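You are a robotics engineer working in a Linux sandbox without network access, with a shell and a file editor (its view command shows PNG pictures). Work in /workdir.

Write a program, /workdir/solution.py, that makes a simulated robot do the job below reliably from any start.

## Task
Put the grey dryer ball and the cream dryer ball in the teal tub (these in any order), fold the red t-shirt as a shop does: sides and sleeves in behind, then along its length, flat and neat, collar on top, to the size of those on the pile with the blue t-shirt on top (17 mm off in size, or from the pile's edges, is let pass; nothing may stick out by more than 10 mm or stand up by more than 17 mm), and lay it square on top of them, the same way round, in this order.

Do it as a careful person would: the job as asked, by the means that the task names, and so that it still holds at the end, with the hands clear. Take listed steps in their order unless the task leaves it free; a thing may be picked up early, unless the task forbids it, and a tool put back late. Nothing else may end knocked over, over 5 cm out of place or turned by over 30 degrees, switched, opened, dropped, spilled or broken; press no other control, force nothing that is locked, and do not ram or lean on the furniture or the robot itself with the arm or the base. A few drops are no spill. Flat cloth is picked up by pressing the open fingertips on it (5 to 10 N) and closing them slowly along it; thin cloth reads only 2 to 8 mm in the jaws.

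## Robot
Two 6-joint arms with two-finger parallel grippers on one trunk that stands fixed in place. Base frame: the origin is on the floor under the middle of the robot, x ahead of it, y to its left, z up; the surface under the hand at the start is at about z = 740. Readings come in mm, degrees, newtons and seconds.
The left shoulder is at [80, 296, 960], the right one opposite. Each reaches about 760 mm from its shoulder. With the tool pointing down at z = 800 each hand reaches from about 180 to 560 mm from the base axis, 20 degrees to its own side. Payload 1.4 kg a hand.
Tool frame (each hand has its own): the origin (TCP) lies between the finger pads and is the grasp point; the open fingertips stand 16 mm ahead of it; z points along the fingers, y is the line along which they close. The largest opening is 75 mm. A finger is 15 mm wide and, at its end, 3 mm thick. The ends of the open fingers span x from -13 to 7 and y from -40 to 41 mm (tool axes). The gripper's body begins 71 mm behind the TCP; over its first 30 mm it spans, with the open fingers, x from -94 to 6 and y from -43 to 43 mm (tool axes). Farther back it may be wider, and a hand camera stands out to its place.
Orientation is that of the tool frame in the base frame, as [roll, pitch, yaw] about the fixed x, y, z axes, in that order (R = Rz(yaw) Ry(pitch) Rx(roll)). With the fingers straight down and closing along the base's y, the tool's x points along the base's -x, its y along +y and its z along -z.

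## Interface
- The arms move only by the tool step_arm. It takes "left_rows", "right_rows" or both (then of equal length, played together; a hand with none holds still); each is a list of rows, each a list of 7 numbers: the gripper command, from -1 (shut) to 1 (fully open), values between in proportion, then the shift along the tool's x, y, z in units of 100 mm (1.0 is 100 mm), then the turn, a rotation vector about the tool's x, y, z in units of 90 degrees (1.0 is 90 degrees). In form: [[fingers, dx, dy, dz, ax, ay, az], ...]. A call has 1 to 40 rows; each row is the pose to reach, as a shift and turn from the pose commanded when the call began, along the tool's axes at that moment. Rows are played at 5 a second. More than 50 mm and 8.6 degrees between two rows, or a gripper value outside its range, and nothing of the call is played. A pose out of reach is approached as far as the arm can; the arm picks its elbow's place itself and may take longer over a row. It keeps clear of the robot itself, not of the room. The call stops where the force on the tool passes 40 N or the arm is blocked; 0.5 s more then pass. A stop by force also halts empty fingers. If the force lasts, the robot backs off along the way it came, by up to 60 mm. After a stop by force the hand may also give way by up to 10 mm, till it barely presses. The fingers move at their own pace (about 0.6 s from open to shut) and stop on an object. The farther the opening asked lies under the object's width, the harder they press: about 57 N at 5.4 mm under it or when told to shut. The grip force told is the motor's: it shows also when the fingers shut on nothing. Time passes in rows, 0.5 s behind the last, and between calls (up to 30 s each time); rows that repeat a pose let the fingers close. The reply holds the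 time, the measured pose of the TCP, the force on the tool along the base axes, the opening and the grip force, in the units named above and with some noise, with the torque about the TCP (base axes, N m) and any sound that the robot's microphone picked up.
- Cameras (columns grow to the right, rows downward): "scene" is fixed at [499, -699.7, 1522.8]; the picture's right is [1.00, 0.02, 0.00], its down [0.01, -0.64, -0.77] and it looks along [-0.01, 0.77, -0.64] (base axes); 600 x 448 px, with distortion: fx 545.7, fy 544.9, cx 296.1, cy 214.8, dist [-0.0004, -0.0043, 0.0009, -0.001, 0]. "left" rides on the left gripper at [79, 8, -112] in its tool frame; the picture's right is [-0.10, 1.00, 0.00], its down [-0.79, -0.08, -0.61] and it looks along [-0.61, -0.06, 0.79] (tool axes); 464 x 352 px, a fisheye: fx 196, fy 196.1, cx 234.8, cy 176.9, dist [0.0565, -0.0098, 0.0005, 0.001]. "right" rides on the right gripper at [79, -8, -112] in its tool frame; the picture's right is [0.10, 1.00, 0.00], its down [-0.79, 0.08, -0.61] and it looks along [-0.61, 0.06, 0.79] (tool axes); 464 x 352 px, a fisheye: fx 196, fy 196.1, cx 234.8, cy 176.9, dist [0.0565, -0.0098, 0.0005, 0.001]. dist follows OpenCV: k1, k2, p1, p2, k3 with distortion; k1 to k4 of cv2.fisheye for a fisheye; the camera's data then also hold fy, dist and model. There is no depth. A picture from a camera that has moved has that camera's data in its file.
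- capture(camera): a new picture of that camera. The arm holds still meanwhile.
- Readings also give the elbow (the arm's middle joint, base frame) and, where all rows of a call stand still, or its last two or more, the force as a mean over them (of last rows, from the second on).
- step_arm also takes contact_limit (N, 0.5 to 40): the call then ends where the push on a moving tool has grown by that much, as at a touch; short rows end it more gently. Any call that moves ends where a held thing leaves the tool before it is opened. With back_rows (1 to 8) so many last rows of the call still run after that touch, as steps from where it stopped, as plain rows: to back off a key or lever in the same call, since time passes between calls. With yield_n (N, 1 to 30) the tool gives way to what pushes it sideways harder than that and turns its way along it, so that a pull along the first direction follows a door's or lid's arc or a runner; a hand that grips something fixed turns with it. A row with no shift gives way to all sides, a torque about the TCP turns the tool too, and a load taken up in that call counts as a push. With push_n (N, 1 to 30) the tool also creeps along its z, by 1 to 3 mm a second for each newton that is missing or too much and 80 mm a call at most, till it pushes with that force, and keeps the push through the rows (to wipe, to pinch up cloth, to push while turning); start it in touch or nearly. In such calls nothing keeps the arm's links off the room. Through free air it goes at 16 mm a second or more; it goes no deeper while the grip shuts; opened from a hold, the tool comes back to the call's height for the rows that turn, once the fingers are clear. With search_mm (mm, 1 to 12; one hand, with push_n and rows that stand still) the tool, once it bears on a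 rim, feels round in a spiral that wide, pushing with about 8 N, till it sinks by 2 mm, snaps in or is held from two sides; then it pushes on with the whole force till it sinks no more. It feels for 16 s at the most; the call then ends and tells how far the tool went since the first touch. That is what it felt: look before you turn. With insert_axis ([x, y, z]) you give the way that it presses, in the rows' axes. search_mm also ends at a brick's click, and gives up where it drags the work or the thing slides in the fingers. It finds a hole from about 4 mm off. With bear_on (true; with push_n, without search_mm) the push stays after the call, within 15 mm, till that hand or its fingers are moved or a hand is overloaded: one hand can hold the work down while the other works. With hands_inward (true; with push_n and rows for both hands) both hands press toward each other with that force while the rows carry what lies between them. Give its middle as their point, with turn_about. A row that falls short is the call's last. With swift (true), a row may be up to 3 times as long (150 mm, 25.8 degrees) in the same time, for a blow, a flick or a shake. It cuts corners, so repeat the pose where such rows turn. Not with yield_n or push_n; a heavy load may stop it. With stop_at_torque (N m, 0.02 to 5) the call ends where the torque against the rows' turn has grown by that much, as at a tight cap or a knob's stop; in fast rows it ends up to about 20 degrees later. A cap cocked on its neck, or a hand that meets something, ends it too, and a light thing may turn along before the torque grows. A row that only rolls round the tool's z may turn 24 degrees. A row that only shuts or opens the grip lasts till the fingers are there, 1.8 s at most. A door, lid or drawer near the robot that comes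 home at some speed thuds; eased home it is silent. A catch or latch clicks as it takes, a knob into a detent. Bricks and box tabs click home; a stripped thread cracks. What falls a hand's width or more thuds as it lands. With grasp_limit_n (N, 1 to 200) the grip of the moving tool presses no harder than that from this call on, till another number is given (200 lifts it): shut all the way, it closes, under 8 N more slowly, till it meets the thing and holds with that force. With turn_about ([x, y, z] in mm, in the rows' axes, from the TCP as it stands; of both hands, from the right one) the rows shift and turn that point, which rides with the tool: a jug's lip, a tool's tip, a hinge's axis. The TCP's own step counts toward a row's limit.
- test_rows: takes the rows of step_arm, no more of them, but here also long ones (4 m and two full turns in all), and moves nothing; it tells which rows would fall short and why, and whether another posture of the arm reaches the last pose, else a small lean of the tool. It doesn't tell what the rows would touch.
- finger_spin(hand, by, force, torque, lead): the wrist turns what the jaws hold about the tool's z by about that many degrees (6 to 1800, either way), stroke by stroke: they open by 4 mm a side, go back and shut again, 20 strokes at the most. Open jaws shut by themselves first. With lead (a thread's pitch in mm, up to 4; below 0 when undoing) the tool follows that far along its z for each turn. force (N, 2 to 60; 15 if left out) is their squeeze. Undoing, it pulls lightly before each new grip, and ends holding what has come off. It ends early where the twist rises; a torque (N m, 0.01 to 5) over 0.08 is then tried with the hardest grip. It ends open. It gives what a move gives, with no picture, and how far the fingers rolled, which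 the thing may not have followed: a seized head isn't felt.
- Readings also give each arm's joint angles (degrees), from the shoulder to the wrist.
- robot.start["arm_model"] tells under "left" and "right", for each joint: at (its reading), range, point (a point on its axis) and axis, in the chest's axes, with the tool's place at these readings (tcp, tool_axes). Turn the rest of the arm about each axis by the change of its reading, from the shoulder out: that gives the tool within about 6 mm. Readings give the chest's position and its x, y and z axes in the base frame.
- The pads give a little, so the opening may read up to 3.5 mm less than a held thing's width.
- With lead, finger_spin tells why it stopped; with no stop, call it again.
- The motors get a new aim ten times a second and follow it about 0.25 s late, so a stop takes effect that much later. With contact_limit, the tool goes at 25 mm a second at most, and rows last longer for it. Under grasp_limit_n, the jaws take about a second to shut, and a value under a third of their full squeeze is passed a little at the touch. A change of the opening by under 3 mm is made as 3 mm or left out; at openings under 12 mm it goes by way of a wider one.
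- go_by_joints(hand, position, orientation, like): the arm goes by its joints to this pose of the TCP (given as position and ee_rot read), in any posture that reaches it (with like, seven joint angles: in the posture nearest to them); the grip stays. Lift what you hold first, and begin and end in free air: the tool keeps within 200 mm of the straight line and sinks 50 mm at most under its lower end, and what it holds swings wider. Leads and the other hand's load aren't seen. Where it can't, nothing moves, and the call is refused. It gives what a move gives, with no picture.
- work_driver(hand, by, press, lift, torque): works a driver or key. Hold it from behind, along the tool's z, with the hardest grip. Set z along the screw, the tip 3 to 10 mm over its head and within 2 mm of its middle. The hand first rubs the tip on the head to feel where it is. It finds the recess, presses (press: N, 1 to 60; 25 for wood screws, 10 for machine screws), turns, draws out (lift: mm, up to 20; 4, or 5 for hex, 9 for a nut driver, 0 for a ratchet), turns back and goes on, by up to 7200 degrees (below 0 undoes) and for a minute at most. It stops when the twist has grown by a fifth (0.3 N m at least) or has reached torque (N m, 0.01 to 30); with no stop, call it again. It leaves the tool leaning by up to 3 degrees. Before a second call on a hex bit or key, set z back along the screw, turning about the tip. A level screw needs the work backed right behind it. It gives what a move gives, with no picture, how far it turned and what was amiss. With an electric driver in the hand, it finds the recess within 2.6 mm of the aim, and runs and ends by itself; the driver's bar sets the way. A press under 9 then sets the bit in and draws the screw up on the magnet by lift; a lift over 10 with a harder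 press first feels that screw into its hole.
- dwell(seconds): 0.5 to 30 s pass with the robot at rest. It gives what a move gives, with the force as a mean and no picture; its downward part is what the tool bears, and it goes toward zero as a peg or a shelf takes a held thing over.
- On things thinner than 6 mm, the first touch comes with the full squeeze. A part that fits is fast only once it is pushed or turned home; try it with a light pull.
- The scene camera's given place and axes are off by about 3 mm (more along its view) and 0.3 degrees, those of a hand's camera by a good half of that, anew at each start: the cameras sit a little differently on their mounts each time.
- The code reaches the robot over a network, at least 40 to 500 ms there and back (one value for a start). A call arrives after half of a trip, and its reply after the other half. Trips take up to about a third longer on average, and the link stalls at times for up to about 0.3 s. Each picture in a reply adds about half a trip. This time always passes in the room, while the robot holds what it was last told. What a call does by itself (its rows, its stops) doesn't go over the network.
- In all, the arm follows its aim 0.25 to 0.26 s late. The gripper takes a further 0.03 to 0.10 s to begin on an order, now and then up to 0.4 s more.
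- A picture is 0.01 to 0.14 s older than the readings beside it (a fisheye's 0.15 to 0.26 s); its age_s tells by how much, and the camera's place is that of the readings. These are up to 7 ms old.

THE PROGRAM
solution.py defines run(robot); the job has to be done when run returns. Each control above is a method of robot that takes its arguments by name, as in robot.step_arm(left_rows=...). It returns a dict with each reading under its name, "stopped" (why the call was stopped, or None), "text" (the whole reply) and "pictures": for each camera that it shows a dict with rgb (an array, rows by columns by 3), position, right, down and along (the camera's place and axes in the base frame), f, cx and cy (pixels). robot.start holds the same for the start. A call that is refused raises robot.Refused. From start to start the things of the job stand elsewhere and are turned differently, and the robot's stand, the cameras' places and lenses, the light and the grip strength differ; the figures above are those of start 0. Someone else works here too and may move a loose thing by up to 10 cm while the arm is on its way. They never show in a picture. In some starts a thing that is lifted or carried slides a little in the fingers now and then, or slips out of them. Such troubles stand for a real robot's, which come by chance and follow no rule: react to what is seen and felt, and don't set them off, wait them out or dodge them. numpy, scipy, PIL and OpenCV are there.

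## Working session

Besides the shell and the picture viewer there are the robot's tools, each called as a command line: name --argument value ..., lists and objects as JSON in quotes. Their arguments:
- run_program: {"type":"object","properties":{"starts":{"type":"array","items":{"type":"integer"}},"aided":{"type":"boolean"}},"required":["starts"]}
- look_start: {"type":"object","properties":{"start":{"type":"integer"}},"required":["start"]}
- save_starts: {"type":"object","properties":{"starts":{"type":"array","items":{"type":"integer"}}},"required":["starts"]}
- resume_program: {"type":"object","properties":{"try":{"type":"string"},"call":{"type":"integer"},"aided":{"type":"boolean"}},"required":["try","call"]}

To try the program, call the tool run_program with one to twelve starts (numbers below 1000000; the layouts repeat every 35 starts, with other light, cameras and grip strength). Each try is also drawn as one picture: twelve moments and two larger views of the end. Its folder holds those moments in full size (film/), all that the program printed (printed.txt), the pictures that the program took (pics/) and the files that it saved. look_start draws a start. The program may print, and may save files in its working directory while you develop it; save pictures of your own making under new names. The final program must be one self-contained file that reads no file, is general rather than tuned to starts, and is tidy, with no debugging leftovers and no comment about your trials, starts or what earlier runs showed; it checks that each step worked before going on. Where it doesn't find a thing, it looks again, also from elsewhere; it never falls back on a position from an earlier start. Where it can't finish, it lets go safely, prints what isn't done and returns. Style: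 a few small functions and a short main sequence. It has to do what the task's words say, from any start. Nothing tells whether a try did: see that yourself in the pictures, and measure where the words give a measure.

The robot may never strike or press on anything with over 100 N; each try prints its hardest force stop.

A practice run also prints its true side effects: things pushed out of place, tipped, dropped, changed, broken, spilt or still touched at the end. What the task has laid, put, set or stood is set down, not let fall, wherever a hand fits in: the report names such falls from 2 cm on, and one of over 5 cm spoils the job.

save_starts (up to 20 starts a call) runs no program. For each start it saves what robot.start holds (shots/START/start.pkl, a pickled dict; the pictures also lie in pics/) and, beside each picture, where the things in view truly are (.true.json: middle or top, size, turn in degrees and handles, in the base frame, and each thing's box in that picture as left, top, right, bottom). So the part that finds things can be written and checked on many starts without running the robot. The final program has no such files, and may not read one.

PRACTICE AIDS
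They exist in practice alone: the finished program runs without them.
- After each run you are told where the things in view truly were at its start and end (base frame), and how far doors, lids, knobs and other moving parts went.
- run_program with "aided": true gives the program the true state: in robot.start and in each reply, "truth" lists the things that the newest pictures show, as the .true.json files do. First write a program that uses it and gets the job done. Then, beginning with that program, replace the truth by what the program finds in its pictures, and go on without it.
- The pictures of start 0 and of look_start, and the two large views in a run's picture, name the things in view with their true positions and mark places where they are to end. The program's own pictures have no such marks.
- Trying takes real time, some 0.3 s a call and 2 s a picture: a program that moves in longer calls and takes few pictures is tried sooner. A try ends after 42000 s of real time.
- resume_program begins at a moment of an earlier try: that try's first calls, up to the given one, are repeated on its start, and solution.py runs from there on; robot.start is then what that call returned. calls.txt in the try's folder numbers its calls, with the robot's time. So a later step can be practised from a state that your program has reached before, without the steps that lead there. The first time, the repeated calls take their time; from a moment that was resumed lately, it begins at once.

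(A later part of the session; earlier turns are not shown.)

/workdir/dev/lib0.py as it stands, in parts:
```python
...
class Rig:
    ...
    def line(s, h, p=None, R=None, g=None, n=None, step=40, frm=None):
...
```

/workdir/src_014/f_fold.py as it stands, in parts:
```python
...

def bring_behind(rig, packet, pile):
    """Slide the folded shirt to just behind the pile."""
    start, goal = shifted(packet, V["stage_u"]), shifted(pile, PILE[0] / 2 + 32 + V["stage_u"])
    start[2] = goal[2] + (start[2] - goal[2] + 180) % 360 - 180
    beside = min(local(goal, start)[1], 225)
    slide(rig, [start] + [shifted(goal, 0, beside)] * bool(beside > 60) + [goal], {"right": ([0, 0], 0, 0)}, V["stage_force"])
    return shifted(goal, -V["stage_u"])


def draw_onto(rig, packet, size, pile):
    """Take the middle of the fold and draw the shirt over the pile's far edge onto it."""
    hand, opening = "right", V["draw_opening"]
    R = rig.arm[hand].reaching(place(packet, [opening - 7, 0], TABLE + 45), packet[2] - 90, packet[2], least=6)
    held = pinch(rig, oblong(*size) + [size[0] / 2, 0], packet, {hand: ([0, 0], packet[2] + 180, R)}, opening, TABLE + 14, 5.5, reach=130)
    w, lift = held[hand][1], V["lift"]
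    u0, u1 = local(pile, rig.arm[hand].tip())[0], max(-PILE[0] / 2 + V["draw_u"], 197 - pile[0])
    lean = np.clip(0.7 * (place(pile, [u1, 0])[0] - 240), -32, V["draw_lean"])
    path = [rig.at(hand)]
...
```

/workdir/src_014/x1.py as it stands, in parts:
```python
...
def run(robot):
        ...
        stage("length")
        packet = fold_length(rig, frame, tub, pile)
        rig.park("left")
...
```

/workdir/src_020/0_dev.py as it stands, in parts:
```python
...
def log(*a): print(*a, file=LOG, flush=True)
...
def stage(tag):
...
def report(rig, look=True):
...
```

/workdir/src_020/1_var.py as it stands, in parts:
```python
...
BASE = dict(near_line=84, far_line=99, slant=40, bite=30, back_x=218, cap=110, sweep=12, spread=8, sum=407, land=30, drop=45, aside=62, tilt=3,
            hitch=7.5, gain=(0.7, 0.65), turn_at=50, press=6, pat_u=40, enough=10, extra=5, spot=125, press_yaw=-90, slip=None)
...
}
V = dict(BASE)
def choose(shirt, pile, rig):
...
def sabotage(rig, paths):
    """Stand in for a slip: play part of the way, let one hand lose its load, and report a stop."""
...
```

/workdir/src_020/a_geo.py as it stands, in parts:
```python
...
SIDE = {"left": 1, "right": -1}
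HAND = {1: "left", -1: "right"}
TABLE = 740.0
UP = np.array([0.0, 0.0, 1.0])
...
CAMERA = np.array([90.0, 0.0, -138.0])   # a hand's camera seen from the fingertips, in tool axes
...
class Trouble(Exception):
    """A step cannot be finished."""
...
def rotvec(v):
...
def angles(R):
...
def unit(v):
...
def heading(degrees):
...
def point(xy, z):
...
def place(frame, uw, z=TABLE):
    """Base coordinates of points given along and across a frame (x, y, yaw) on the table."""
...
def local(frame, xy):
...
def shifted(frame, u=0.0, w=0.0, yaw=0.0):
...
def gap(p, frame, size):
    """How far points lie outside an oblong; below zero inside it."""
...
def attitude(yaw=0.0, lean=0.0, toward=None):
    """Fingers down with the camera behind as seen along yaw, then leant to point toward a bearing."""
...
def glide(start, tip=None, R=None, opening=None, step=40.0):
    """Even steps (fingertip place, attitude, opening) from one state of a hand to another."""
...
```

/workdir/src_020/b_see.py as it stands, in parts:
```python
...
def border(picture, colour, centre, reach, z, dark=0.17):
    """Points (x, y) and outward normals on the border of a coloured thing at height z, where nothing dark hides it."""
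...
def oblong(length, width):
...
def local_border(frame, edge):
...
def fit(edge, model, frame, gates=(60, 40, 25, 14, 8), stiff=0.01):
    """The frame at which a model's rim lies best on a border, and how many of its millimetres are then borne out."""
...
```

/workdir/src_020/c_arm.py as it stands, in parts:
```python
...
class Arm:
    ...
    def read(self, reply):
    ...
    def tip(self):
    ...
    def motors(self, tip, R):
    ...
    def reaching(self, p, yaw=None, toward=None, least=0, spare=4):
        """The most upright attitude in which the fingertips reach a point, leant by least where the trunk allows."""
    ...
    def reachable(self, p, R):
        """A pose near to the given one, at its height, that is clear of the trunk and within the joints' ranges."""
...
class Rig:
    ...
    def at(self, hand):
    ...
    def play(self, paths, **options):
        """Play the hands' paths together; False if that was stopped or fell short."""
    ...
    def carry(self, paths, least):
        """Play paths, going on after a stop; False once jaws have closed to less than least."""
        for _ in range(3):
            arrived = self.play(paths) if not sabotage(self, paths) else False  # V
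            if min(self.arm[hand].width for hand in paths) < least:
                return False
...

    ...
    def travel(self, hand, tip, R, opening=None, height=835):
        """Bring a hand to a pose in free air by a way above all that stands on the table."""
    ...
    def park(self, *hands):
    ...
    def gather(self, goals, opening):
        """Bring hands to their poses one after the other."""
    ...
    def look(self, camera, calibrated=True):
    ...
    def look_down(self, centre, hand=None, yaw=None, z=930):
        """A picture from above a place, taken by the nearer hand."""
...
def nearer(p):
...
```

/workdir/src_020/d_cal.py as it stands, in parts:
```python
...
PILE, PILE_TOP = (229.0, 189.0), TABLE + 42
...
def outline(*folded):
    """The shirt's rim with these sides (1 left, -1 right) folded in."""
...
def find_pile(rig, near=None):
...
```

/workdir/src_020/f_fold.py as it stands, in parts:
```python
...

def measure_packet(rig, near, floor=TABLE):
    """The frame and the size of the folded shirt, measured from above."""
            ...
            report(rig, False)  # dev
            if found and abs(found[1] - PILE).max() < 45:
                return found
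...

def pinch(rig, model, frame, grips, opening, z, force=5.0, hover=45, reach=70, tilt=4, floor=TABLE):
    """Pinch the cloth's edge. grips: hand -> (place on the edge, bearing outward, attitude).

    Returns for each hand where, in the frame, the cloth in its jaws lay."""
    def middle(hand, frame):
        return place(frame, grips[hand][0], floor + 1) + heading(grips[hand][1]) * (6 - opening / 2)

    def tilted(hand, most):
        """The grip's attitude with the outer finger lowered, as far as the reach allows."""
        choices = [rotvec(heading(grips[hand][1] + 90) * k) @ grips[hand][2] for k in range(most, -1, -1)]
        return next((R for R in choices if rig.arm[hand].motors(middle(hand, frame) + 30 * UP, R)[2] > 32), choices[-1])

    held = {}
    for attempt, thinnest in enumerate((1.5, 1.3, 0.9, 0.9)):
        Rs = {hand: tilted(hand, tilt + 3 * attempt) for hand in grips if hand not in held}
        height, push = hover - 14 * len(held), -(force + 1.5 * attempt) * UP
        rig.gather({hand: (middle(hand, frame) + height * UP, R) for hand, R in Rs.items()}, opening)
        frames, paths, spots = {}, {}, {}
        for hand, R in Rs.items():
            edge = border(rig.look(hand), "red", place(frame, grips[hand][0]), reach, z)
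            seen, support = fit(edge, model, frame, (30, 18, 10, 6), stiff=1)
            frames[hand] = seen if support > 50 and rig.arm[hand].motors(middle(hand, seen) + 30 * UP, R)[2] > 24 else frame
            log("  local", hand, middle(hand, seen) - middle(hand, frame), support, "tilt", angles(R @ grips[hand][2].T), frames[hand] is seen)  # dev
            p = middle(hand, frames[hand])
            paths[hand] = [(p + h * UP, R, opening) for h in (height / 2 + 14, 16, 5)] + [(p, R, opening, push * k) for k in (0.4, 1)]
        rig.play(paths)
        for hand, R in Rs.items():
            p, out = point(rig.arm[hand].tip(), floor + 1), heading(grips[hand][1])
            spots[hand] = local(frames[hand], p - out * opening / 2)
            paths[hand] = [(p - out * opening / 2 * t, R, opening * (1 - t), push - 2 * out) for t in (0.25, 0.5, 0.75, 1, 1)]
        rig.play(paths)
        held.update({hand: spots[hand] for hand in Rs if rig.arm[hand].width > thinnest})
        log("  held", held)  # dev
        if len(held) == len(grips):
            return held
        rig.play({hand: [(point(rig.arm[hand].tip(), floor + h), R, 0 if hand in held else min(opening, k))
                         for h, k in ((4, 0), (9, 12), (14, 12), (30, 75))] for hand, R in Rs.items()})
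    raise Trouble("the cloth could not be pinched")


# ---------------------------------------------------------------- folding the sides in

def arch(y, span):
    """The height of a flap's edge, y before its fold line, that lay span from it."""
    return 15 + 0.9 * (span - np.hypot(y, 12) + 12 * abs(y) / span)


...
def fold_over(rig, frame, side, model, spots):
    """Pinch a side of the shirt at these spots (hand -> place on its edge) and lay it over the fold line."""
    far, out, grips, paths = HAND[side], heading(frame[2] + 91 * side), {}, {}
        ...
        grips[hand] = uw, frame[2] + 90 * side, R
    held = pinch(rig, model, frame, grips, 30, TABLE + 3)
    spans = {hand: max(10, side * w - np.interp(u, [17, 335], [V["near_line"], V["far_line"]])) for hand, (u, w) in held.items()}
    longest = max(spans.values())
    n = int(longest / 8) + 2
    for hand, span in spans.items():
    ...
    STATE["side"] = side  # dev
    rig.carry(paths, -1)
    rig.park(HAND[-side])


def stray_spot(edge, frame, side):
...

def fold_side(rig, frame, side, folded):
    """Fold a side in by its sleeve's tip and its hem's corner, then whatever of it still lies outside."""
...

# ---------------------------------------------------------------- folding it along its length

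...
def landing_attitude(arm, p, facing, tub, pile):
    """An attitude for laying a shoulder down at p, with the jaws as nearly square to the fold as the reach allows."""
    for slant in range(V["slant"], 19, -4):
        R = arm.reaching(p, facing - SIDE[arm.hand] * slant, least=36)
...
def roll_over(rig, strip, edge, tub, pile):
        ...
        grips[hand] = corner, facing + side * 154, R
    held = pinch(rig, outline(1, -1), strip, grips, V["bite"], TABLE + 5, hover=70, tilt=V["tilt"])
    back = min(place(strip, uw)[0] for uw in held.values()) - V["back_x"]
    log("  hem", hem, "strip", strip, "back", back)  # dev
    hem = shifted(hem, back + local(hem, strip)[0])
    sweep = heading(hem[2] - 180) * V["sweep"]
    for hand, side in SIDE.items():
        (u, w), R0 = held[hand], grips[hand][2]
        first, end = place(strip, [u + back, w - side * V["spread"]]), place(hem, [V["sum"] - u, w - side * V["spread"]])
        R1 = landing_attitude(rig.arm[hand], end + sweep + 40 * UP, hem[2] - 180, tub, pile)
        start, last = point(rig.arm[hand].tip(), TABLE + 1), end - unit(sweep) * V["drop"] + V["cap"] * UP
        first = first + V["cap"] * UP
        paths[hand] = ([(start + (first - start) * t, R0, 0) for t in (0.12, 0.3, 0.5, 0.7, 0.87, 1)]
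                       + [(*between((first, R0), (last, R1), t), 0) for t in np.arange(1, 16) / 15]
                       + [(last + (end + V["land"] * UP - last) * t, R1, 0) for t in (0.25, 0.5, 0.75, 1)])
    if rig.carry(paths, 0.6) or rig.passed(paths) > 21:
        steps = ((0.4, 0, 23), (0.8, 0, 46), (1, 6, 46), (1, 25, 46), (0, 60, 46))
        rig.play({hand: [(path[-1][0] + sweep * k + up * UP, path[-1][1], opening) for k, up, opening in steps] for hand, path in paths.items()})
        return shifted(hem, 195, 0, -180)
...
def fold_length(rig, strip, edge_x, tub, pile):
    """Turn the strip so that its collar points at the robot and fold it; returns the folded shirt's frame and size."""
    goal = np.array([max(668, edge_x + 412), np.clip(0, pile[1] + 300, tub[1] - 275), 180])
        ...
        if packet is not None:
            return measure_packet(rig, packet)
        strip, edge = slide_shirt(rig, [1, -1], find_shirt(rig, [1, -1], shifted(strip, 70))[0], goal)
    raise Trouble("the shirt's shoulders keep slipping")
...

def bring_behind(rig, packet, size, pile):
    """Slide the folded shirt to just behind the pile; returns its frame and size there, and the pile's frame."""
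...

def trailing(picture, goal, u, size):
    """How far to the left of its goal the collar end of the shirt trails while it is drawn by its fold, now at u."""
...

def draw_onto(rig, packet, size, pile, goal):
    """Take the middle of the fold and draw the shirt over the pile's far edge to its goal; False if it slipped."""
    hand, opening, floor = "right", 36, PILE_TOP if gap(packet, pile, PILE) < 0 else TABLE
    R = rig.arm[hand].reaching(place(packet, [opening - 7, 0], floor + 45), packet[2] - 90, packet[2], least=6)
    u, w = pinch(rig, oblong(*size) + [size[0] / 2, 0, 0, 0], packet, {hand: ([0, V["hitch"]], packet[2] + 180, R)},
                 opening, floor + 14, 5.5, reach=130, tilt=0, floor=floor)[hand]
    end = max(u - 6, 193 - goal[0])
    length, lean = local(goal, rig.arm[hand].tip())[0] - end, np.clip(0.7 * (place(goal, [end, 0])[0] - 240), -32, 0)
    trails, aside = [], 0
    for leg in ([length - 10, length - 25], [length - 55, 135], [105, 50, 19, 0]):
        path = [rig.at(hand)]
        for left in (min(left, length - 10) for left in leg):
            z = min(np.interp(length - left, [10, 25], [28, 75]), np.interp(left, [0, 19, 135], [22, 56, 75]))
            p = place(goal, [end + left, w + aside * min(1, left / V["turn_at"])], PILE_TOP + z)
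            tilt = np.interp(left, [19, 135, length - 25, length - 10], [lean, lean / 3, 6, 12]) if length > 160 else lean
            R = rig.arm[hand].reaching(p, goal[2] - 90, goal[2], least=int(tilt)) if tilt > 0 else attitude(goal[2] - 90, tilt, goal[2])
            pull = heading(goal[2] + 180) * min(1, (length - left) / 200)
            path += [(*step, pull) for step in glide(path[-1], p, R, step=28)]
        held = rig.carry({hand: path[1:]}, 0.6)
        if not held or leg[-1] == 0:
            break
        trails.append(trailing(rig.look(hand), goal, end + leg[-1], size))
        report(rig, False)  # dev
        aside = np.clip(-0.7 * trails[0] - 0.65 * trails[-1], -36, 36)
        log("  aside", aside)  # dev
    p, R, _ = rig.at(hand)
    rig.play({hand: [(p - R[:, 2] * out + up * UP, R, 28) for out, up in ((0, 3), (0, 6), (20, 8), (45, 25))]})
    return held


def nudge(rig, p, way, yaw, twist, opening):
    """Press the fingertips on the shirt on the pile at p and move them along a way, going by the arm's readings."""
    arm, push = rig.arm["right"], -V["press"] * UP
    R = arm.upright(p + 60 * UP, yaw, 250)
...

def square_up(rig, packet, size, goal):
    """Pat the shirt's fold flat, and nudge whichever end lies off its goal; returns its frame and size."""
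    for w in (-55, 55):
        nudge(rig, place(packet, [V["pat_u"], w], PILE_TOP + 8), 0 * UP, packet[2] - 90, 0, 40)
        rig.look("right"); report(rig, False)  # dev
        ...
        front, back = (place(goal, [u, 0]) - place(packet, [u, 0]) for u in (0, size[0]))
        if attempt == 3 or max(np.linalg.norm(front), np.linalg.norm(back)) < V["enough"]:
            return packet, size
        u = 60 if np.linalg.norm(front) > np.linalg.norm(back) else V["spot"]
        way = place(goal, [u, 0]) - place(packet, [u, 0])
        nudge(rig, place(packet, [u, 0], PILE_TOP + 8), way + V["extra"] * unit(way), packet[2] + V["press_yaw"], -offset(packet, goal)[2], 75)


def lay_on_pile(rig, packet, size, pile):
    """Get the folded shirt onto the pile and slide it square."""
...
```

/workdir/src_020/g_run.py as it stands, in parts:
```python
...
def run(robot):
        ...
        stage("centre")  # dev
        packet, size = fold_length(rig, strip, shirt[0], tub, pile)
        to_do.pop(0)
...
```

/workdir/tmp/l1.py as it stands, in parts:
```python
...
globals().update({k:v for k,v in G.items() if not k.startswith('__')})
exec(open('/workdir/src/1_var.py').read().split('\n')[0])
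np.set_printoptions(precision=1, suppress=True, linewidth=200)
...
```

```bash
cd /workdir; diff -r src src_020 && echo same; python - <<'EOF'
import re
p='src/f_fold.py'
s=open(p).read()

def rep(a,b,n=1):
    global s
    assert s.count(a)==n,(a,s.count(a))
    s=s.replace(a,b)

# ---- measure_packet
rep('''def measure_packet(rig, near, floor=TABLE):''','''def measure_packet(rig, near, floor=TABLE, leeway=70):''')
rep('''abs(found[1] - PILE).max() < 45:''','''abs(found[1] - PILE).max() < leeway:''')

# ---- pinch
a=s.index('def pinch(');b=s.index('# ---------------------------------------------------------------- folding the sides in')
s=s[:a]+'''def pinch(rig, model, frame, grips, opening, z, force=5.0, hover=45, reach=70, tilt=4, floor=TABLE):
    """Pinch the cloth's edge. grips: hand -> (place on the edge, bearing outward, attitude).

    Returns for each hand where, in the frame, the cloth in its jaws lay; None if the edge is not there."""
    def middle(hand, frame):
        return place(frame, grips[hand][0], floor + 1) + heading(grips[hand][1]) * (6 - opening / 2)

    def tilted(hand, more):
        """The grip's attitude with the outer finger lowered, as far as the reach and the camera allow."""
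        for k in range(tilt + more, -1, -1):
            p, R = middle(hand, frame), rotvec(heading(grips[hand][1] + 90) * k) @ grips[hand][2]
            if rig.arm[hand].motors(p + 30 * UP, R)[2] > 32 and (k <= tilt or (p + R @ CAMERA)[2] > TABLE + 38):
                break
        return R

    held = {}
    rig.park(*(hand for hand in SIDE if hand not in grips))
    for attempt, thinnest in enumerate((1.5, 1.5, 1.2, 0.9)):
        Rs = {hand: tilted(hand, 3 * attempt) for hand in grips if hand not in held}
        height, push = hover - 14 * len(held), -(force + 1.5 * attempt) * UP
        rig.gather({hand: (middle(hand, frame) + height * UP, R) for hand, R in Rs.items()}, opening)
        frames, paths, spots = {}, {}, {}
        for hand, R in Rs.items():
            edge = border(rig.look(hand), "red", place(frame, grips[hand][0]), reach, z)
            seen, support = fit(edge, model, frame, (45, 30, 18, 10, 6), stiff=1)
            frames[hand] = seen if support > 50 and rig.arm[hand].motors(middle(hand, seen) + 30 * UP, R)[2] > 24 else frame
            log("  local", hand, middle(hand, seen) - middle(hand, frame), support, "tilt", angles(R @ grips[hand][2].T), frames[hand] is seen)  # dev
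            if support <= 50 and not held:
                return None
            p = middle(hand, frames[hand])
            paths[hand] = [(p + h * UP, R, opening) for h in (height / 2 + 14, 16, 5)] + [(p, R, opening, push * k) for k in (0.4, 1)]
        rig.play(paths)
        for hand, R in Rs.items():
            p, out = point(rig.arm[hand].tip(), floor + 1), heading(grips[hand][1])
            spots[hand] = local(frames[hand], p - out * opening / 2)
            paths[hand] = [(p - out * opening / 2 * t, R, opening * (1 - t), push - 2 * out) for t in (0.25, 0.5, 0.75, 1, 1)]
        rig.play(paths)
        held.update({hand: spots[hand] for hand in Rs if rig.arm[hand].width > thinnest})
        log("  held", held)  # dev
        if len(held) == len(grips):
            return held
        rig.play({hand: [(point(rig.arm[hand].tip(), floor + h), R, 0 if hand in held else min(opening, k))
                         for h, k in ((4, 0), (9, 12), (14, 12), (30, 75))] for hand, R in Rs.items()})
    raise Trouble("the cloth could not be pinched")


'''+s[b:]

# ---- fold_over / fold_side
rep('''    """Pinch a side of the shirt at these spots (hand -> place on its edge) and lay it over the fold line."""''',
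    '''    """Pinch a side at these spots (hand -> place on its edge) and lay it over the fold line; False if it is not there."""''')
rep('''    held = pinch(rig, model, frame, grips, 30, TABLE + 3)
    spans = {hand: max(10, side * w - np.interp(u, [17, 335], [V["near_line"], V["far_line"]])) for hand, (u, w) in held.items()}''',
'''    held = pinch(rig, model, frame, grips, 30, TABLE + 3)
    if not held:
        return False
    spans = {hand: max(10, side * w - np.interp(u, *FOLD_LINE)) for hand, (u, w) in held.items()}''')
rep('''    rig.carry(paths, -1)
    rig.park(HAND[-side])
''','''    rig.carry(paths, -1)
    rig.park(HAND[-side])
    return True
''')
rep('''# ---------------------------------------------------------------- folding the sides in

''','''# ---------------------------------------------------------------- folding the sides in

FOLD_LINE = ([17, 335], [84, 99])   # at the hem and at the sleeve: how far from the middle the hands turn the cloth over


''')
a=s.index('def fold_side(');b=s.index('# ---------------------------------------------------------------- folding it along its length')
s=s[:a]+'''def tuck_in(rig, frame, side, folded):
    """Look whether a side lies folded in, and fold in what of it still lies outside; returns the shirt's frame."""
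    for _ in range(5):
        frame, edge = find_shirt(rig, folded, frame, HAND[side])
        spot = stray_spot(edge, frame, side)
        if spot:
            centre = place(frame, [max(spot[0], 100), side * 100])
            edge = border(rig.look_down(centre, nearer(centre), -90 * side), "red", centre, 250, TABLE + 4)
            spot = stray_spot(edge, frame, side)
        if not spot:
            return frame
        fold_over(rig, frame, side, local_border(frame, edge), {HAND[side if spot[0] > 200 else -side]: spot})
    raise Trouble("a side of the shirt does not stay folded in")


def fold_side(rig, frame, goal, side, folded):
    """Slide the shirt to a goal where the hands reach a side, and fold that in by its sleeve's tip and its hem's corner."""
    for _ in range(3):
        frame = move_shirt(rig, folded, frame, goal)
        if fold_over(rig, frame, side, outline(*folded), {HAND[side]: [337, side * 260], HAND[-side]: [16, side * 166.5]}):
            return tuck_in(rig, frame, side, folded + [side])
        frame = find_shirt(rig, folded, frame)[0]
    raise Trouble("the shirt's edge is not where it was seen")


def fold_sides(rig, frame):
    """Fold both sides in; returns the frame of the strip that is left."""
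    frame = find_shirt(rig, [], frame)[0]
    side, x = 1 if frame[1] < 0 else -1, max(234, frame[0] - 40)
    stage("side 1")  # dev
    frame = fold_side(rig, frame, [x, -side * max(62, abs(frame[1]) - 10), 0], side, [])
    stage("side 2")  # dev
    return fold_side(rig, frame, [x, side * 62, 0], -side, [side])


'''+s[b:]

# ---- length fold
rep('range(V["slant"], 19, -4)','range(40, 19, -4)')
rep('''    held = pinch(rig, outline(1, -1), strip, grips, V["bite"], TABLE + 5, hover=70, tilt=V["tilt"])
    back = min(place(strip, uw)[0] for uw in held.values()) - V["back_x"]''',
'''    held = pinch(rig, outline(1, -1), strip, grips, 30, TABLE + 5, hover=70, tilt=3)
    if not held:
        return None
    back = min(place(strip, uw)[0] for uw in held.values()) - 218''')
rep('''    sweep = heading(hem[2] - 180) * V["sweep"]
''','''    ahead = heading(hem[2] - 180)
''')
rep('''        first, end = place(strip, [u + back, w - side * V["spread"]]), place(hem, [V["sum"] - u, w - side * V["spread"]])
        R1 = landing_attitude(rig.arm[hand], end + sweep + 40 * UP, hem[2] - 180, tub, pile)
        start, last = point(rig.arm[hand].tip(), TABLE + 1), end - unit(sweep) * V["drop"] + V["cap"] * UP
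        first = first + V["cap"] * UP
''','''        start, end = point(rig.arm[hand].tip(), TABLE + 1), place(hem, [407 - u, w - 8 * side])
        first, last = place(strip, [u + back, w - 8 * side], TABLE + 110), end - 45 * ahead + 110 * UP
        R1 = landing_attitude(rig.arm[hand], end + 12 * ahead + 40 * UP, hem[2] - 180, tub, pile)
''')
rep('V["land"] * UP','30 * UP')
rep('''        steps = ((0.4, 0, 23), (0.8, 0, 46), (1, 6, 46), (1, 25, 46), (0, 60, 46))
        rig.play({hand: [(path[-1][0] + sweep * k + up * UP, path[-1][1], opening) for k, up, opening in steps] for hand, path in paths.items()})''',
'''        steps = ((4.8, 0, 23), (9.6, 0, 46), (12, 6, 46), (12, 25, 46), (0, 60, 46))
        rig.play({hand: [(path[-1][0] + on * ahead + up * UP, path[-1][1], opening) for on, up, opening in steps]
                  for hand, path in paths.items()})''')
rep('''fold it; returns the folded shirt's frame and size."""''','''fold it; returns the folded shirt's frame."""''')
rep('''            return measure_packet(rig, packet)
''','''            return measure_packet(rig, packet, leeway=40)[0]
''')

# ---- pile
a=s.index('def bring_behind(');b=s.index('def trailing(')
s=s[:a]+'''def bring_behind(rig, packet, pile):
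    """Slide the folded shirt to just behind the pile; returns its frame and size there, and the pile's frame."""
    for attempt in range(4):
        packet, size = measure_packet(rig, packet)
        pile = find_pile(rig, pile)
        goal = shifted(pile, PILE[0] / 2 + 32)
        log("  OFF", offset(packet, goal))  # dev
        if attempt == 3 or (abs(offset(packet, goal) - [10, 0, 0]) < [24, 12, 5]).all():
            return packet, size, pile
        start, end = shifted(packet, 110), shifted(goal, 110)
        start[2] = end[2] + offset(packet, goal)[2]
        beside = min(local(end, start)[1], 225)
        slide(rig, [start] + [shifted(end, 0, beside)] * bool(beside > 60) + [end], {"right": ([0, 0], 0, 0)}, 6)
        packet = goal


'''+s[b:]
a=s.index('def draw_onto(');b=s.index('def nudge(')
s=s[:a]+'''def draw_onto(rig, packet, size, pile, goal):
    """Take the middle of the fold and draw the shirt over the pile's far edge to its goal; returns about where it is left."""
    hand, opening, floor = "right", 36, PILE_TOP if gap(packet, pile, PILE) < 0 else TABLE
    R = rig.arm[hand].reaching(place(packet, [opening - 7, 0], floor + 45), packet[2] - 90, packet[2], least=6)
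    held = pinch(rig, oblong(*size) + [size[0] / 2, 0, 0, 0], packet, {hand: ([0, 7.5], packet[2] + 180, R)},
                 opening, floor + 14, 5.5, reach=130, tilt=0, floor=floor)
    if not held:
        return packet
    end, w = max(held[hand][0] - 6, 193 - goal[0]), held[hand][1]
    length, lean = local(goal, rig.arm[hand].tip())[0] - end, np.clip(0.7 * (place(goal, [end, 0])[0] - 240), -32, 0)
    trails, aside = [], 0
    for leg in np.minimum.accumulate([length - 10, length - 25, length - 55, 135, 105, 50, 19, 0]).clip(0).reshape(4, 2):
        path = [rig.at(hand)]
        for left in leg:
            z = min(np.interp(length - left, [10, 25], [28, 75]), np.interp(left, [0, 19, 135], [22, 56, 75]))
            p = place(goal, [end + left, w + aside * min(1, left / 50)], PILE_TOP + z)
            tilt = np.interp(left, [19, 135, length - 25, length - 10], [lean, lean / 3, 6, 12]) if length > 160 else lean
            R = rig.arm[hand].reaching(p, goal[2] - 90, goal[2], least=int(tilt)) if tilt > 0 else attitude(goal[2] - 90, tilt, goal[2])
            pull = heading(goal[2] + 180) * min(1, (length - left) / 200)
            path += [(*step, pull) for step in glide(path[-1], p, R, step=28)]
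        if not rig.carry({hand: path[1:]}, 0.6):
            break
        if left > 110:
            trails.append(trailing(rig.look(hand), goal, end + left, size))
            report(rig, False)  # dev
            aside = np.clip(-0.7 * trails[0] - 0.65 * trails[-1], -36, 36)
            log("  aside", aside)  # dev
    p, R, _ = rig.at(hand)
    rig.play({hand: [(p - R[:, 2] * out + up * UP, R, 28) for out, up in ((0, 3), (0, 6), (20, 8), (45, 25))]})
    return shifted(goal, local(goal, p)[0] - end)


'''+s[b:]
rep('-V["press"] * UP','-6 * UP')
rep('[V["pat_u"], w]','[40, w]')
rep('< V["enough"]','< 10')
rep('else V["spot"]','else 125')
rep('way + V["extra"] * unit(way), packet[2] + V["press_yaw"]','way + 5 * unit(way), packet[2] - 90')
a=s.index('def lay_on_pile(')
s=s[:a]+'''def lay_on_pile(rig, packet, pile):
    """Get the folded shirt onto the pile and slide it square."""
    for attempt in range(4):
        if attempt == 0 or gap(packet, pile, PILE) > -20:
            packet, size, pile = bring_behind(rig, packet, pile)
        goal = shifted(pile, max(-2 - size[0] / 2, 168 - pile[0]))
        log("  PILE", pile, "goal", goal)  # dev
        stage("draw")  # dev
        packet = measure_packet(rig, draw_onto(rig, packet, size, pile, goal), PILE_TOP)[0]
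        log("  OFF", offset(packet, goal))  # dev
        if offset(packet, goal)[0] < 40:
            break
    else:
        raise Trouble("the folded shirt could not be drawn onto the pile")
    stage("square")  # dev
    packet, size = square_up(rig, packet, goal)
    rig.travel("right", *rig.arm["right"].reachable(place(pile, [70, 240], 790), attitude(-45, 45)), 75); rig.look("right")  # dev
    if (abs(offset(packet, goal)) > [17, 17, 8]).any() or abs(size - PILE).max() > 20:
        raise Trouble("the folded shirt does not match the pile's edges")
'''
rep('def square_up(rig, packet, size, goal):','def square_up(rig, packet, goal):')
assert 'V[' not in s, re.findall(r'V\[[^\]]*\]',s)
open(p,'w').write(s)

p='src/g_run.py'
s=open(p).read()
rep('packet, size = fold_length','packet = fold_length')
rep('lay_on_pile(rig, packet, size, pile)','lay_on_pile(rig, packet, pile)')
open(p,'w').write(s)

p='src/c_arm.py'
s=open(p).read()
rep('''            arrived = self.play(paths) if not sabotage(self, paths) else False  # V
''','''            if sabotage(self, paths): return False  # dev
            arrived = self.play(paths)
''')
open(p,'w').write(s)
EOF
diff src_019/f_fold.py src/f_fold.py | sed -n 1,400p | grep -n "draw_onto" ; sed -n '/def draw_onto/,/def nudge/p' src_019/f_fold.py
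```

```text
same
273:<         held = draw_onto(rig, packet, size, pile, goal)
276:>         packet = measure_packet(rig, draw_onto(rig, packet, size, pile, goal), PILE_TOP)[0]
def draw_onto(rig, packet, size, pile, goal):
    """Take the middle of the fold and draw the shirt over the pile's far edge to its goal; False if it slipped."""
    hand, opening, floor = "right", 36, PILE_TOP if gap(packet, pile, PILE) < 0 else TABLE
    R = rig.arm[hand].reaching(place(packet, [opening - 7, 0], floor + 45), packet[2] - 90, packet[2], least=6)
    u, w = pinch(rig, oblong(*size) + [size[0] / 2, 0, 0, 0], packet, {hand: ([0, V["hitch"]], packet[2] + 180, R)},
                 opening, floor + 14, 5.5, reach=130, tilt=0, floor=floor)[hand]
    end = max(u - 6, 193 - goal[0])
    length, lean = local(goal, rig.arm[hand].tip())[0] - end, np.clip(0.7 * (place(goal, [end, 0])[0] - 240), -32, 0)
    trails, aside = [], 0
    for leg in ([length - 10, length - 25], [length - 55, 135], [105, 50], [19, 0]):  # V
        path = [rig.at(hand)]
        for left in (min(left, length - 10) for left in leg):
            z = min(np.interp(length - left, [10, 25], [28, 75]), np.interp(left, [0, 19, 135], [22, 56, 75]))
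            p = place(goal, [end + left, w + aside * min(1, left / V["turn_at"])], PILE_TOP + z)
            tilt = np.interp(left, [19, 135, length - 25, length - 10], [lean, lean / 3, 6, 12]) if length > 160 else lean
            R = rig.arm[hand].reaching(p, goal[2] - 90, goal[2], least=int(tilt)) if tilt > 0 else attitude(goal[2] - 90, tilt, goal[2])
            pull = heading(goal[2] + 180) * min(1, (length - left) / 200)
            path += [(*step, pull) for step in glide(path[-1], p, R, step=28)]
        held = rig.carry({hand: path[1:]}, 0.6)
        if not held or leg[-1] == 0:
            break
        trails.append(trailing(rig.look(hand), goal, end + leg[-1], size))
        report(rig, False)  # dev
        if leg[-1] > 100:  # V
            aside = np.clip(-V["gain"][0] * trails[0] - V["gain"][1] * trails[-1], -36, 36)
        log("  aside", aside)  # dev
    p, R, _ = rig.at(hand)
    rig.play({hand: [(p - R[:, 2] * out + up * UP, R, 28) for out, up in ((0, 3), (0, 6), (20, 8), (45, 25))]})
    return held


def nudge(rig, p, way, yaw, twist, opening):
```

```bash
cd /workdir; grep -h "local" runs/019_start*/log.txt runs/020_start*/log.txt | awk '{for(i=1;i<=NF;i++) if($i=="tilt") print $(i-1)}' | sort -n | head -30 | tr '\n' ' '; echo; cat dev/fake2.py | head -150
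```

```text
0 0 0 0 0 0 0 0 0 0 0 0 0 16 16 16 16 18 20 20 68 76 90 92 92 94 94 96 96 100 
"""Kinematic dry run with the perception replaced by the expected values."""
import sys, os, numpy as np
sys.path.insert(0, '/workdir'); sys.path.insert(0, '/workdir/dev')
import tools
from fake import Fake, Ro
CALLS = []
class F2(Fake):
    def reply(s):
        r = super().reply(); r['left_joint angles'] = r['right_joint angles'] = [0] * 7
        fr = sys._getframe()
        while fr and fr.f_code.co_name != 'play': fr = fr.f_back
        if fr and fr.f_back.f_code.co_name == 'pinch':
            for h, path in fr.f_locals['paths'].items():
                arm = fr.f_locals['self'].arm[h]; tip, R = s.G['chain'](h, arm.motors(*path[-1][:2]))[:2]
                r[h + '_position'] = (tip - R @ s.G['TIP']).tolist(); r[h + '_ee_rot'] = Ro.from_matrix(R).as_euler('xyz', degrees=True).tolist()
        for h in s.p:
            if s.w[h] < 1: r[h + '_width'] = 48 if s.G['STATE']['tag'] == 'balls' else 3
        return r
    def step_arm(s, **k):
        n = len(s.trace); before = (dict(s.p), dict(s.R), dict(s.w)); r = super().step_arm(**k)
        CALLS.append((s.k, s.G['STATE']['tag'], [before[:2]] + [t[1:] for t in s.trace[n:]], min(before[2]['left'], s.w['left']), min(before[2]['right'], s.w['right'])))
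        s.tags += [s.G['STATE']['tag']] * (len(s.trace) - n); s.ws += [dict(s.w)] * (len(s.trace) - n)
        return r
def box(P, X=156, Z0=798, Z1=855):
    dx = P[..., 0] - X; dz = np.maximum(P[..., 2] - Z1, Z0 - P[..., 2]); dy = abs(P[..., 1]) - 430
    d = np.stack([dx, dy, dz], -1)
    return np.linalg.norm(np.maximum(d, 0), axis=-1) + np.minimum(d.max(-1), 0)
def check(G, f, T):
    worst = {}; where = {}
    def note(key, v):
        if int(v) < worst.get(key, 1e9): worst[key] = int(v); where[key] = (round(t, 1), {h: (p[h] + R[h] @ G['TIP']).round().tolist() for h in p})
    for (t, p, R), tag in zip(f.trace, f.tags):
        S = {}
        for h in p:
            tip = p[h] + R[h] @ G['TIP']; q = G['solve'](h, tip, R[h]); _, _, P, _ = G['chain'](h, q)
            body = p[h] + R[h] @ [-44, 0, -90]; cam = p[h] + R[h] @ [87, -9 * G['SIDE'][h], -122]
            S[h] = np.vstack([np.linspace(a, b, 12) for a, b in ((P[1], P[2]), (P[2], P[3]), (P[3], P[4]), (P[4], body), (body, tip), (body, cam))])
            B = p[h] + np.array([[x, y, z] for x in (-94, -44, 6) for y in (-50, 0, 50) for z in (-71, -100)] + [[-10, y, z] for y in (-60, 60) for z in (-30, -50)]) @ R[h].T
            S[h + 'B'] = B
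            d = min(box(cam) - 19, box(B).min())
            if d < 8: note((tag, h[0], 'plate'), d)
            floor = 740
            for name, size, top in (('teal tub', (160, 100), 785), ('folded blue t-shirt', (229, 189), 782)):
                if (abs(tip[:2] - T[name]['centre'][:2]) < np.array(size) / 2 + 25).all() and tip[2] < top + 25: note((tag, h[0], 'tip ' + name[:4]), tip[2] - top)
            for name, size, top in (('teal tub', (160, 100), 785), ('folded blue t-shirt', (229, 189), 782)):
                if name in T and (abs(cam[:2] - T[name]['centre'][:2]) < np.array(size) / 2 + 19).all(): floor = top
            if cam[2] - 19 - floor < 0: note((tag, h[0], 'camfloor'), cam[2] - 19 - floor)
        D = np.linalg.norm(S['left'][:, None] - S['right'][None], axis=2); i, j = np.unravel_index(D.argmin(), D.shape)
        names = 'upper fore wrist hand finger cam'.split()
        if D.min() < 135: note((tag, names[i // 12], names[j // 12]), D.min())
        d = np.linalg.norm(S['leftB'][:, None] - S['rightB'][None], axis=2).min()
        if d < 60: note((tag, 'bodies'), d)
    print('   ', worst)
    if 'WHERE' in os.environ:
        for key in worst:
            if os.environ['WHERE'] in key: print('      ', key, worst[key], where[key])
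def main(k):
    os.makedirs('/workdir/tmp/f', exist_ok=True); os.chdir('/workdir/tmp/f'); G = {}
    exec(open('/workdir/solution.py').read(), G)
    if 'SOFT' not in os.environ: G['STIFFNESS'] = G['STIFFNESS'] * 1e3
    T = tools.truth(k); T.setdefault('folded blue t-shirt', dict(centre=[335, -480, 771], yaw=-90))
    oc = np.array(T['red t-shirt']['own_corners'])
    f = F2(k); f.k = k; f.G = G; f.tags = []; f.ws = []
    G['keep'] = lambda *a: None; G['develop'] = lambda p: dict(rgb=np.zeros((2, 2, 3)), position=np.array([0., 0, 1000])); G['hide_gripper'] = lambda *a: None; G['sample'] = lambda p, g: np.zeros(g.shape); G['Arm'].camera = lambda s, p, fix: p
    G['find_flat_shirt'] = lambda *p: np.array([*oc[:2, :2].mean(0), 0])
    def adjust(rig, shots, frame):
        rng = np.random.default_rng(k + int(os.environ.get('SEED', 0)))
        if 'SEED' in os.environ:
            for arm in rig.arm.values():
                arm.fix[:6] = rng.normal(size=6) * [0.8, 0.5, 0.6, 2.2, 2, 2]
                home = G['solve'](arm.hand, [300, 300 * G['SIDE'][arm.hand], 940], G['attitude']())
                arm.fix[6:9] = G['chain'](arm.hand, home)[0] - arm.pose(home, arm.fix)[0] + rng.normal(size=3) * 4
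                arm.settle()
        return frame, 0
    G['adjust'] = adjust
    G['border'] = lambda *a: np.zeros((50, 4)); G['best_fit'] = G['fit'] = lambda e, poly, frame, *a, **k: (np.array(frame, float), 999)
    def oblong(p, colour, *a):
        t = T['teal tub' if colour == 'teal' else 'folded blue t-shirt']; return np.array([*t['centre'][:2], t['yaw'] + 90.])
    G['find_shape'] = oblong
    mp = G['measure_packet']; G['find_packet'] = lambda *a: (0, np.array([220, 188]))
    G['measure_packet'] = lambda rig, frame, *a: (mp(rig, frame, *a), (np.array(frame, float), np.array([218, 188])))[1]
    balls = [np.array([*T[c + ' dryer ball']['centre'][:2], 765.5]) for c in ('grey', 'cream')]; n = [0]
    def find_ball(p, centre, reach, admit, least=0):
        return balls.pop(0) if reach > 500 else np.array(centre, float)
    G['find_ball'] = find_ball
    def inside(p, tub):
        n[0] += 1; return [G['place'](tub, [38, 0])] * (n[0] - 1)
    G['balls_in_tub'] = inside
    if os.path.exists('/workdir/dev/fake_patch.py'): exec(open('/workdir/dev/fake_patch.py').read(), dict(G=G, T=T, np=np))
    G['run'](f); print(k, 'time', round(f.t)); check(G, f, T)
    tag = ''; seen = {}
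    for l in open('log.txt'):
        if l.startswith('=='): tag = l[3:].split('[')[0]
        if 'OUT' in l or 'TROUBLE' in l or l.startswith(('  swing', '  slant', '  back', '  tilt')):
            seen[tag, l[:22]] = seen.get((tag, l[:22]), 0) + 1
            if seen[tag, l[:22]] <= 1: print('   ', tag, l.strip())
for k in sys.argv[1:]: main(int(k))
import pickle; pickle.dump(CALLS, open('/workdir/tmp/calls.pkl', 'wb'))
```

```bash
cd /workdir; python - <<'EOF'
p='src/1_var.py'
s=open(p).read()
a=s.index('BASE = ');b=s.index('V = dict(BASE)')
s=s[:a]+'BASE = dict(slip=None)\nVARIANTS = {}\n'+s[b:]
open(p,'w').write(s)
p='dev/fake2.py'
s=open(p).read()
s=s.replace("G['measure_packet'] = lambda rig, frame, *a: (mp(rig, frame, *a),","G['measure_packet'] = lambda rig, frame, *a, **k: (mp(rig, frame, *a, **k),")
open(p,'w').write(s)
EOF
cat > clean.sh <<'EOF'
#!/bin/sh
cd /workdir/src && cat head.py a_geo.py b_see.py c_arm.py d_cal.py e_ball.py f_fold.py g_run.py | grep -v '# dev$' > ../${1:-solution.py}
EOF
chmod +x clean.sh
cat > src/head.py <<'EOF'
"""Put two dryer balls in the tub, fold the red t-shirt as a shop does, and lay it square on the pile.

Lengths are in mm and angles in degrees. A frame is (x, y, yaw) of a thing on the table; a shirt's frame
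lies at the middle of its hem and points to its collar.
"""
EOF
./build.sh; cat dev/fake_patch.py 2>/dev/null; SOFT=1 SEED=3 python dev/fake2.py 0 14 4 29 34 2>&1 | tail -50
```

```text
0 time 388
    {('balls', 'l', 'tip teal'): -27, ('side 2', 'fore', 'fore'): 132, ('side 2', 'cam', 'hand'): 131, ('side 2', 'cam', 'finger'): 131, ('turn', 'r', 'camfloor'): -7, ('draw', 'r', 'tip fold'): 19, ('square', 'r', 'tip fold'): 0}
    length  slant left 40 38.0
    length  slant right 40 36.0
14 time 395
    {('balls', 'l', 'tip teal'): -24, ('side 1', 'fore', 'fore'): 118, ('side 2', 'fore', 'fore'): 121, ('turn', 'l', 'camfloor'): -46, ('length', 'bodies'): 58, ('behind', 'r', 'camfloor'): -21, ('draw', 'r', 'tip fold'): -77, ('square', 'r', 'tip fold'): -9}
    length  slant left 40 42.0
    length  slant right 40 36.0
4 time 395
    {('balls', 'l', 'tip teal'): -20, ('side 1', 'fore', 'fore'): 125, ('side 1', 'hand', 'cam'): 119, ('side 1', 'finger', 'cam'): 129, ('side 2', 'fore', 'fore'): 127, ('length', 'bodies'): 48, ('draw', 'r', 'tip fold'): 23, ('square', 'r', 'tip fold'): -2}
    length  slant left 40 38.0
    length  slant right 40 36.0
29 time 391
    {('balls', 'l', 'tip teal'): -14, ('side 1', 'fore', 'fore'): 119, ('side 1', 'cam', 'hand'): 114, ('side 1', 'cam', 'finger'): 125, ('side 2', 'fore', 'fore'): 121, ('side 2', 'hand', 'cam'): 116, ('length', 'l', 'plate'): 7, ('length', 'finger', 'finger'): 133, ('length', 'bodies'): 36, ('draw', 'r', 'tip fold'): 17, ('square', 'r', 'tip fold'): -10}
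    length  slant left 40 36.0
    length  slant right 40 36.0
34 time 395
    {('balls', 'l', 'tip teal'): -26, ('side 2', 'cam', 'hand'): 132, ('turn', 'r', 'camfloor'): -7, ('draw', 'r', 'tip fold'): 17, ('square', 'r', 'tip fold'): -2}
    length  slant left 40 36.0
    length  slant right 40 36.0
```

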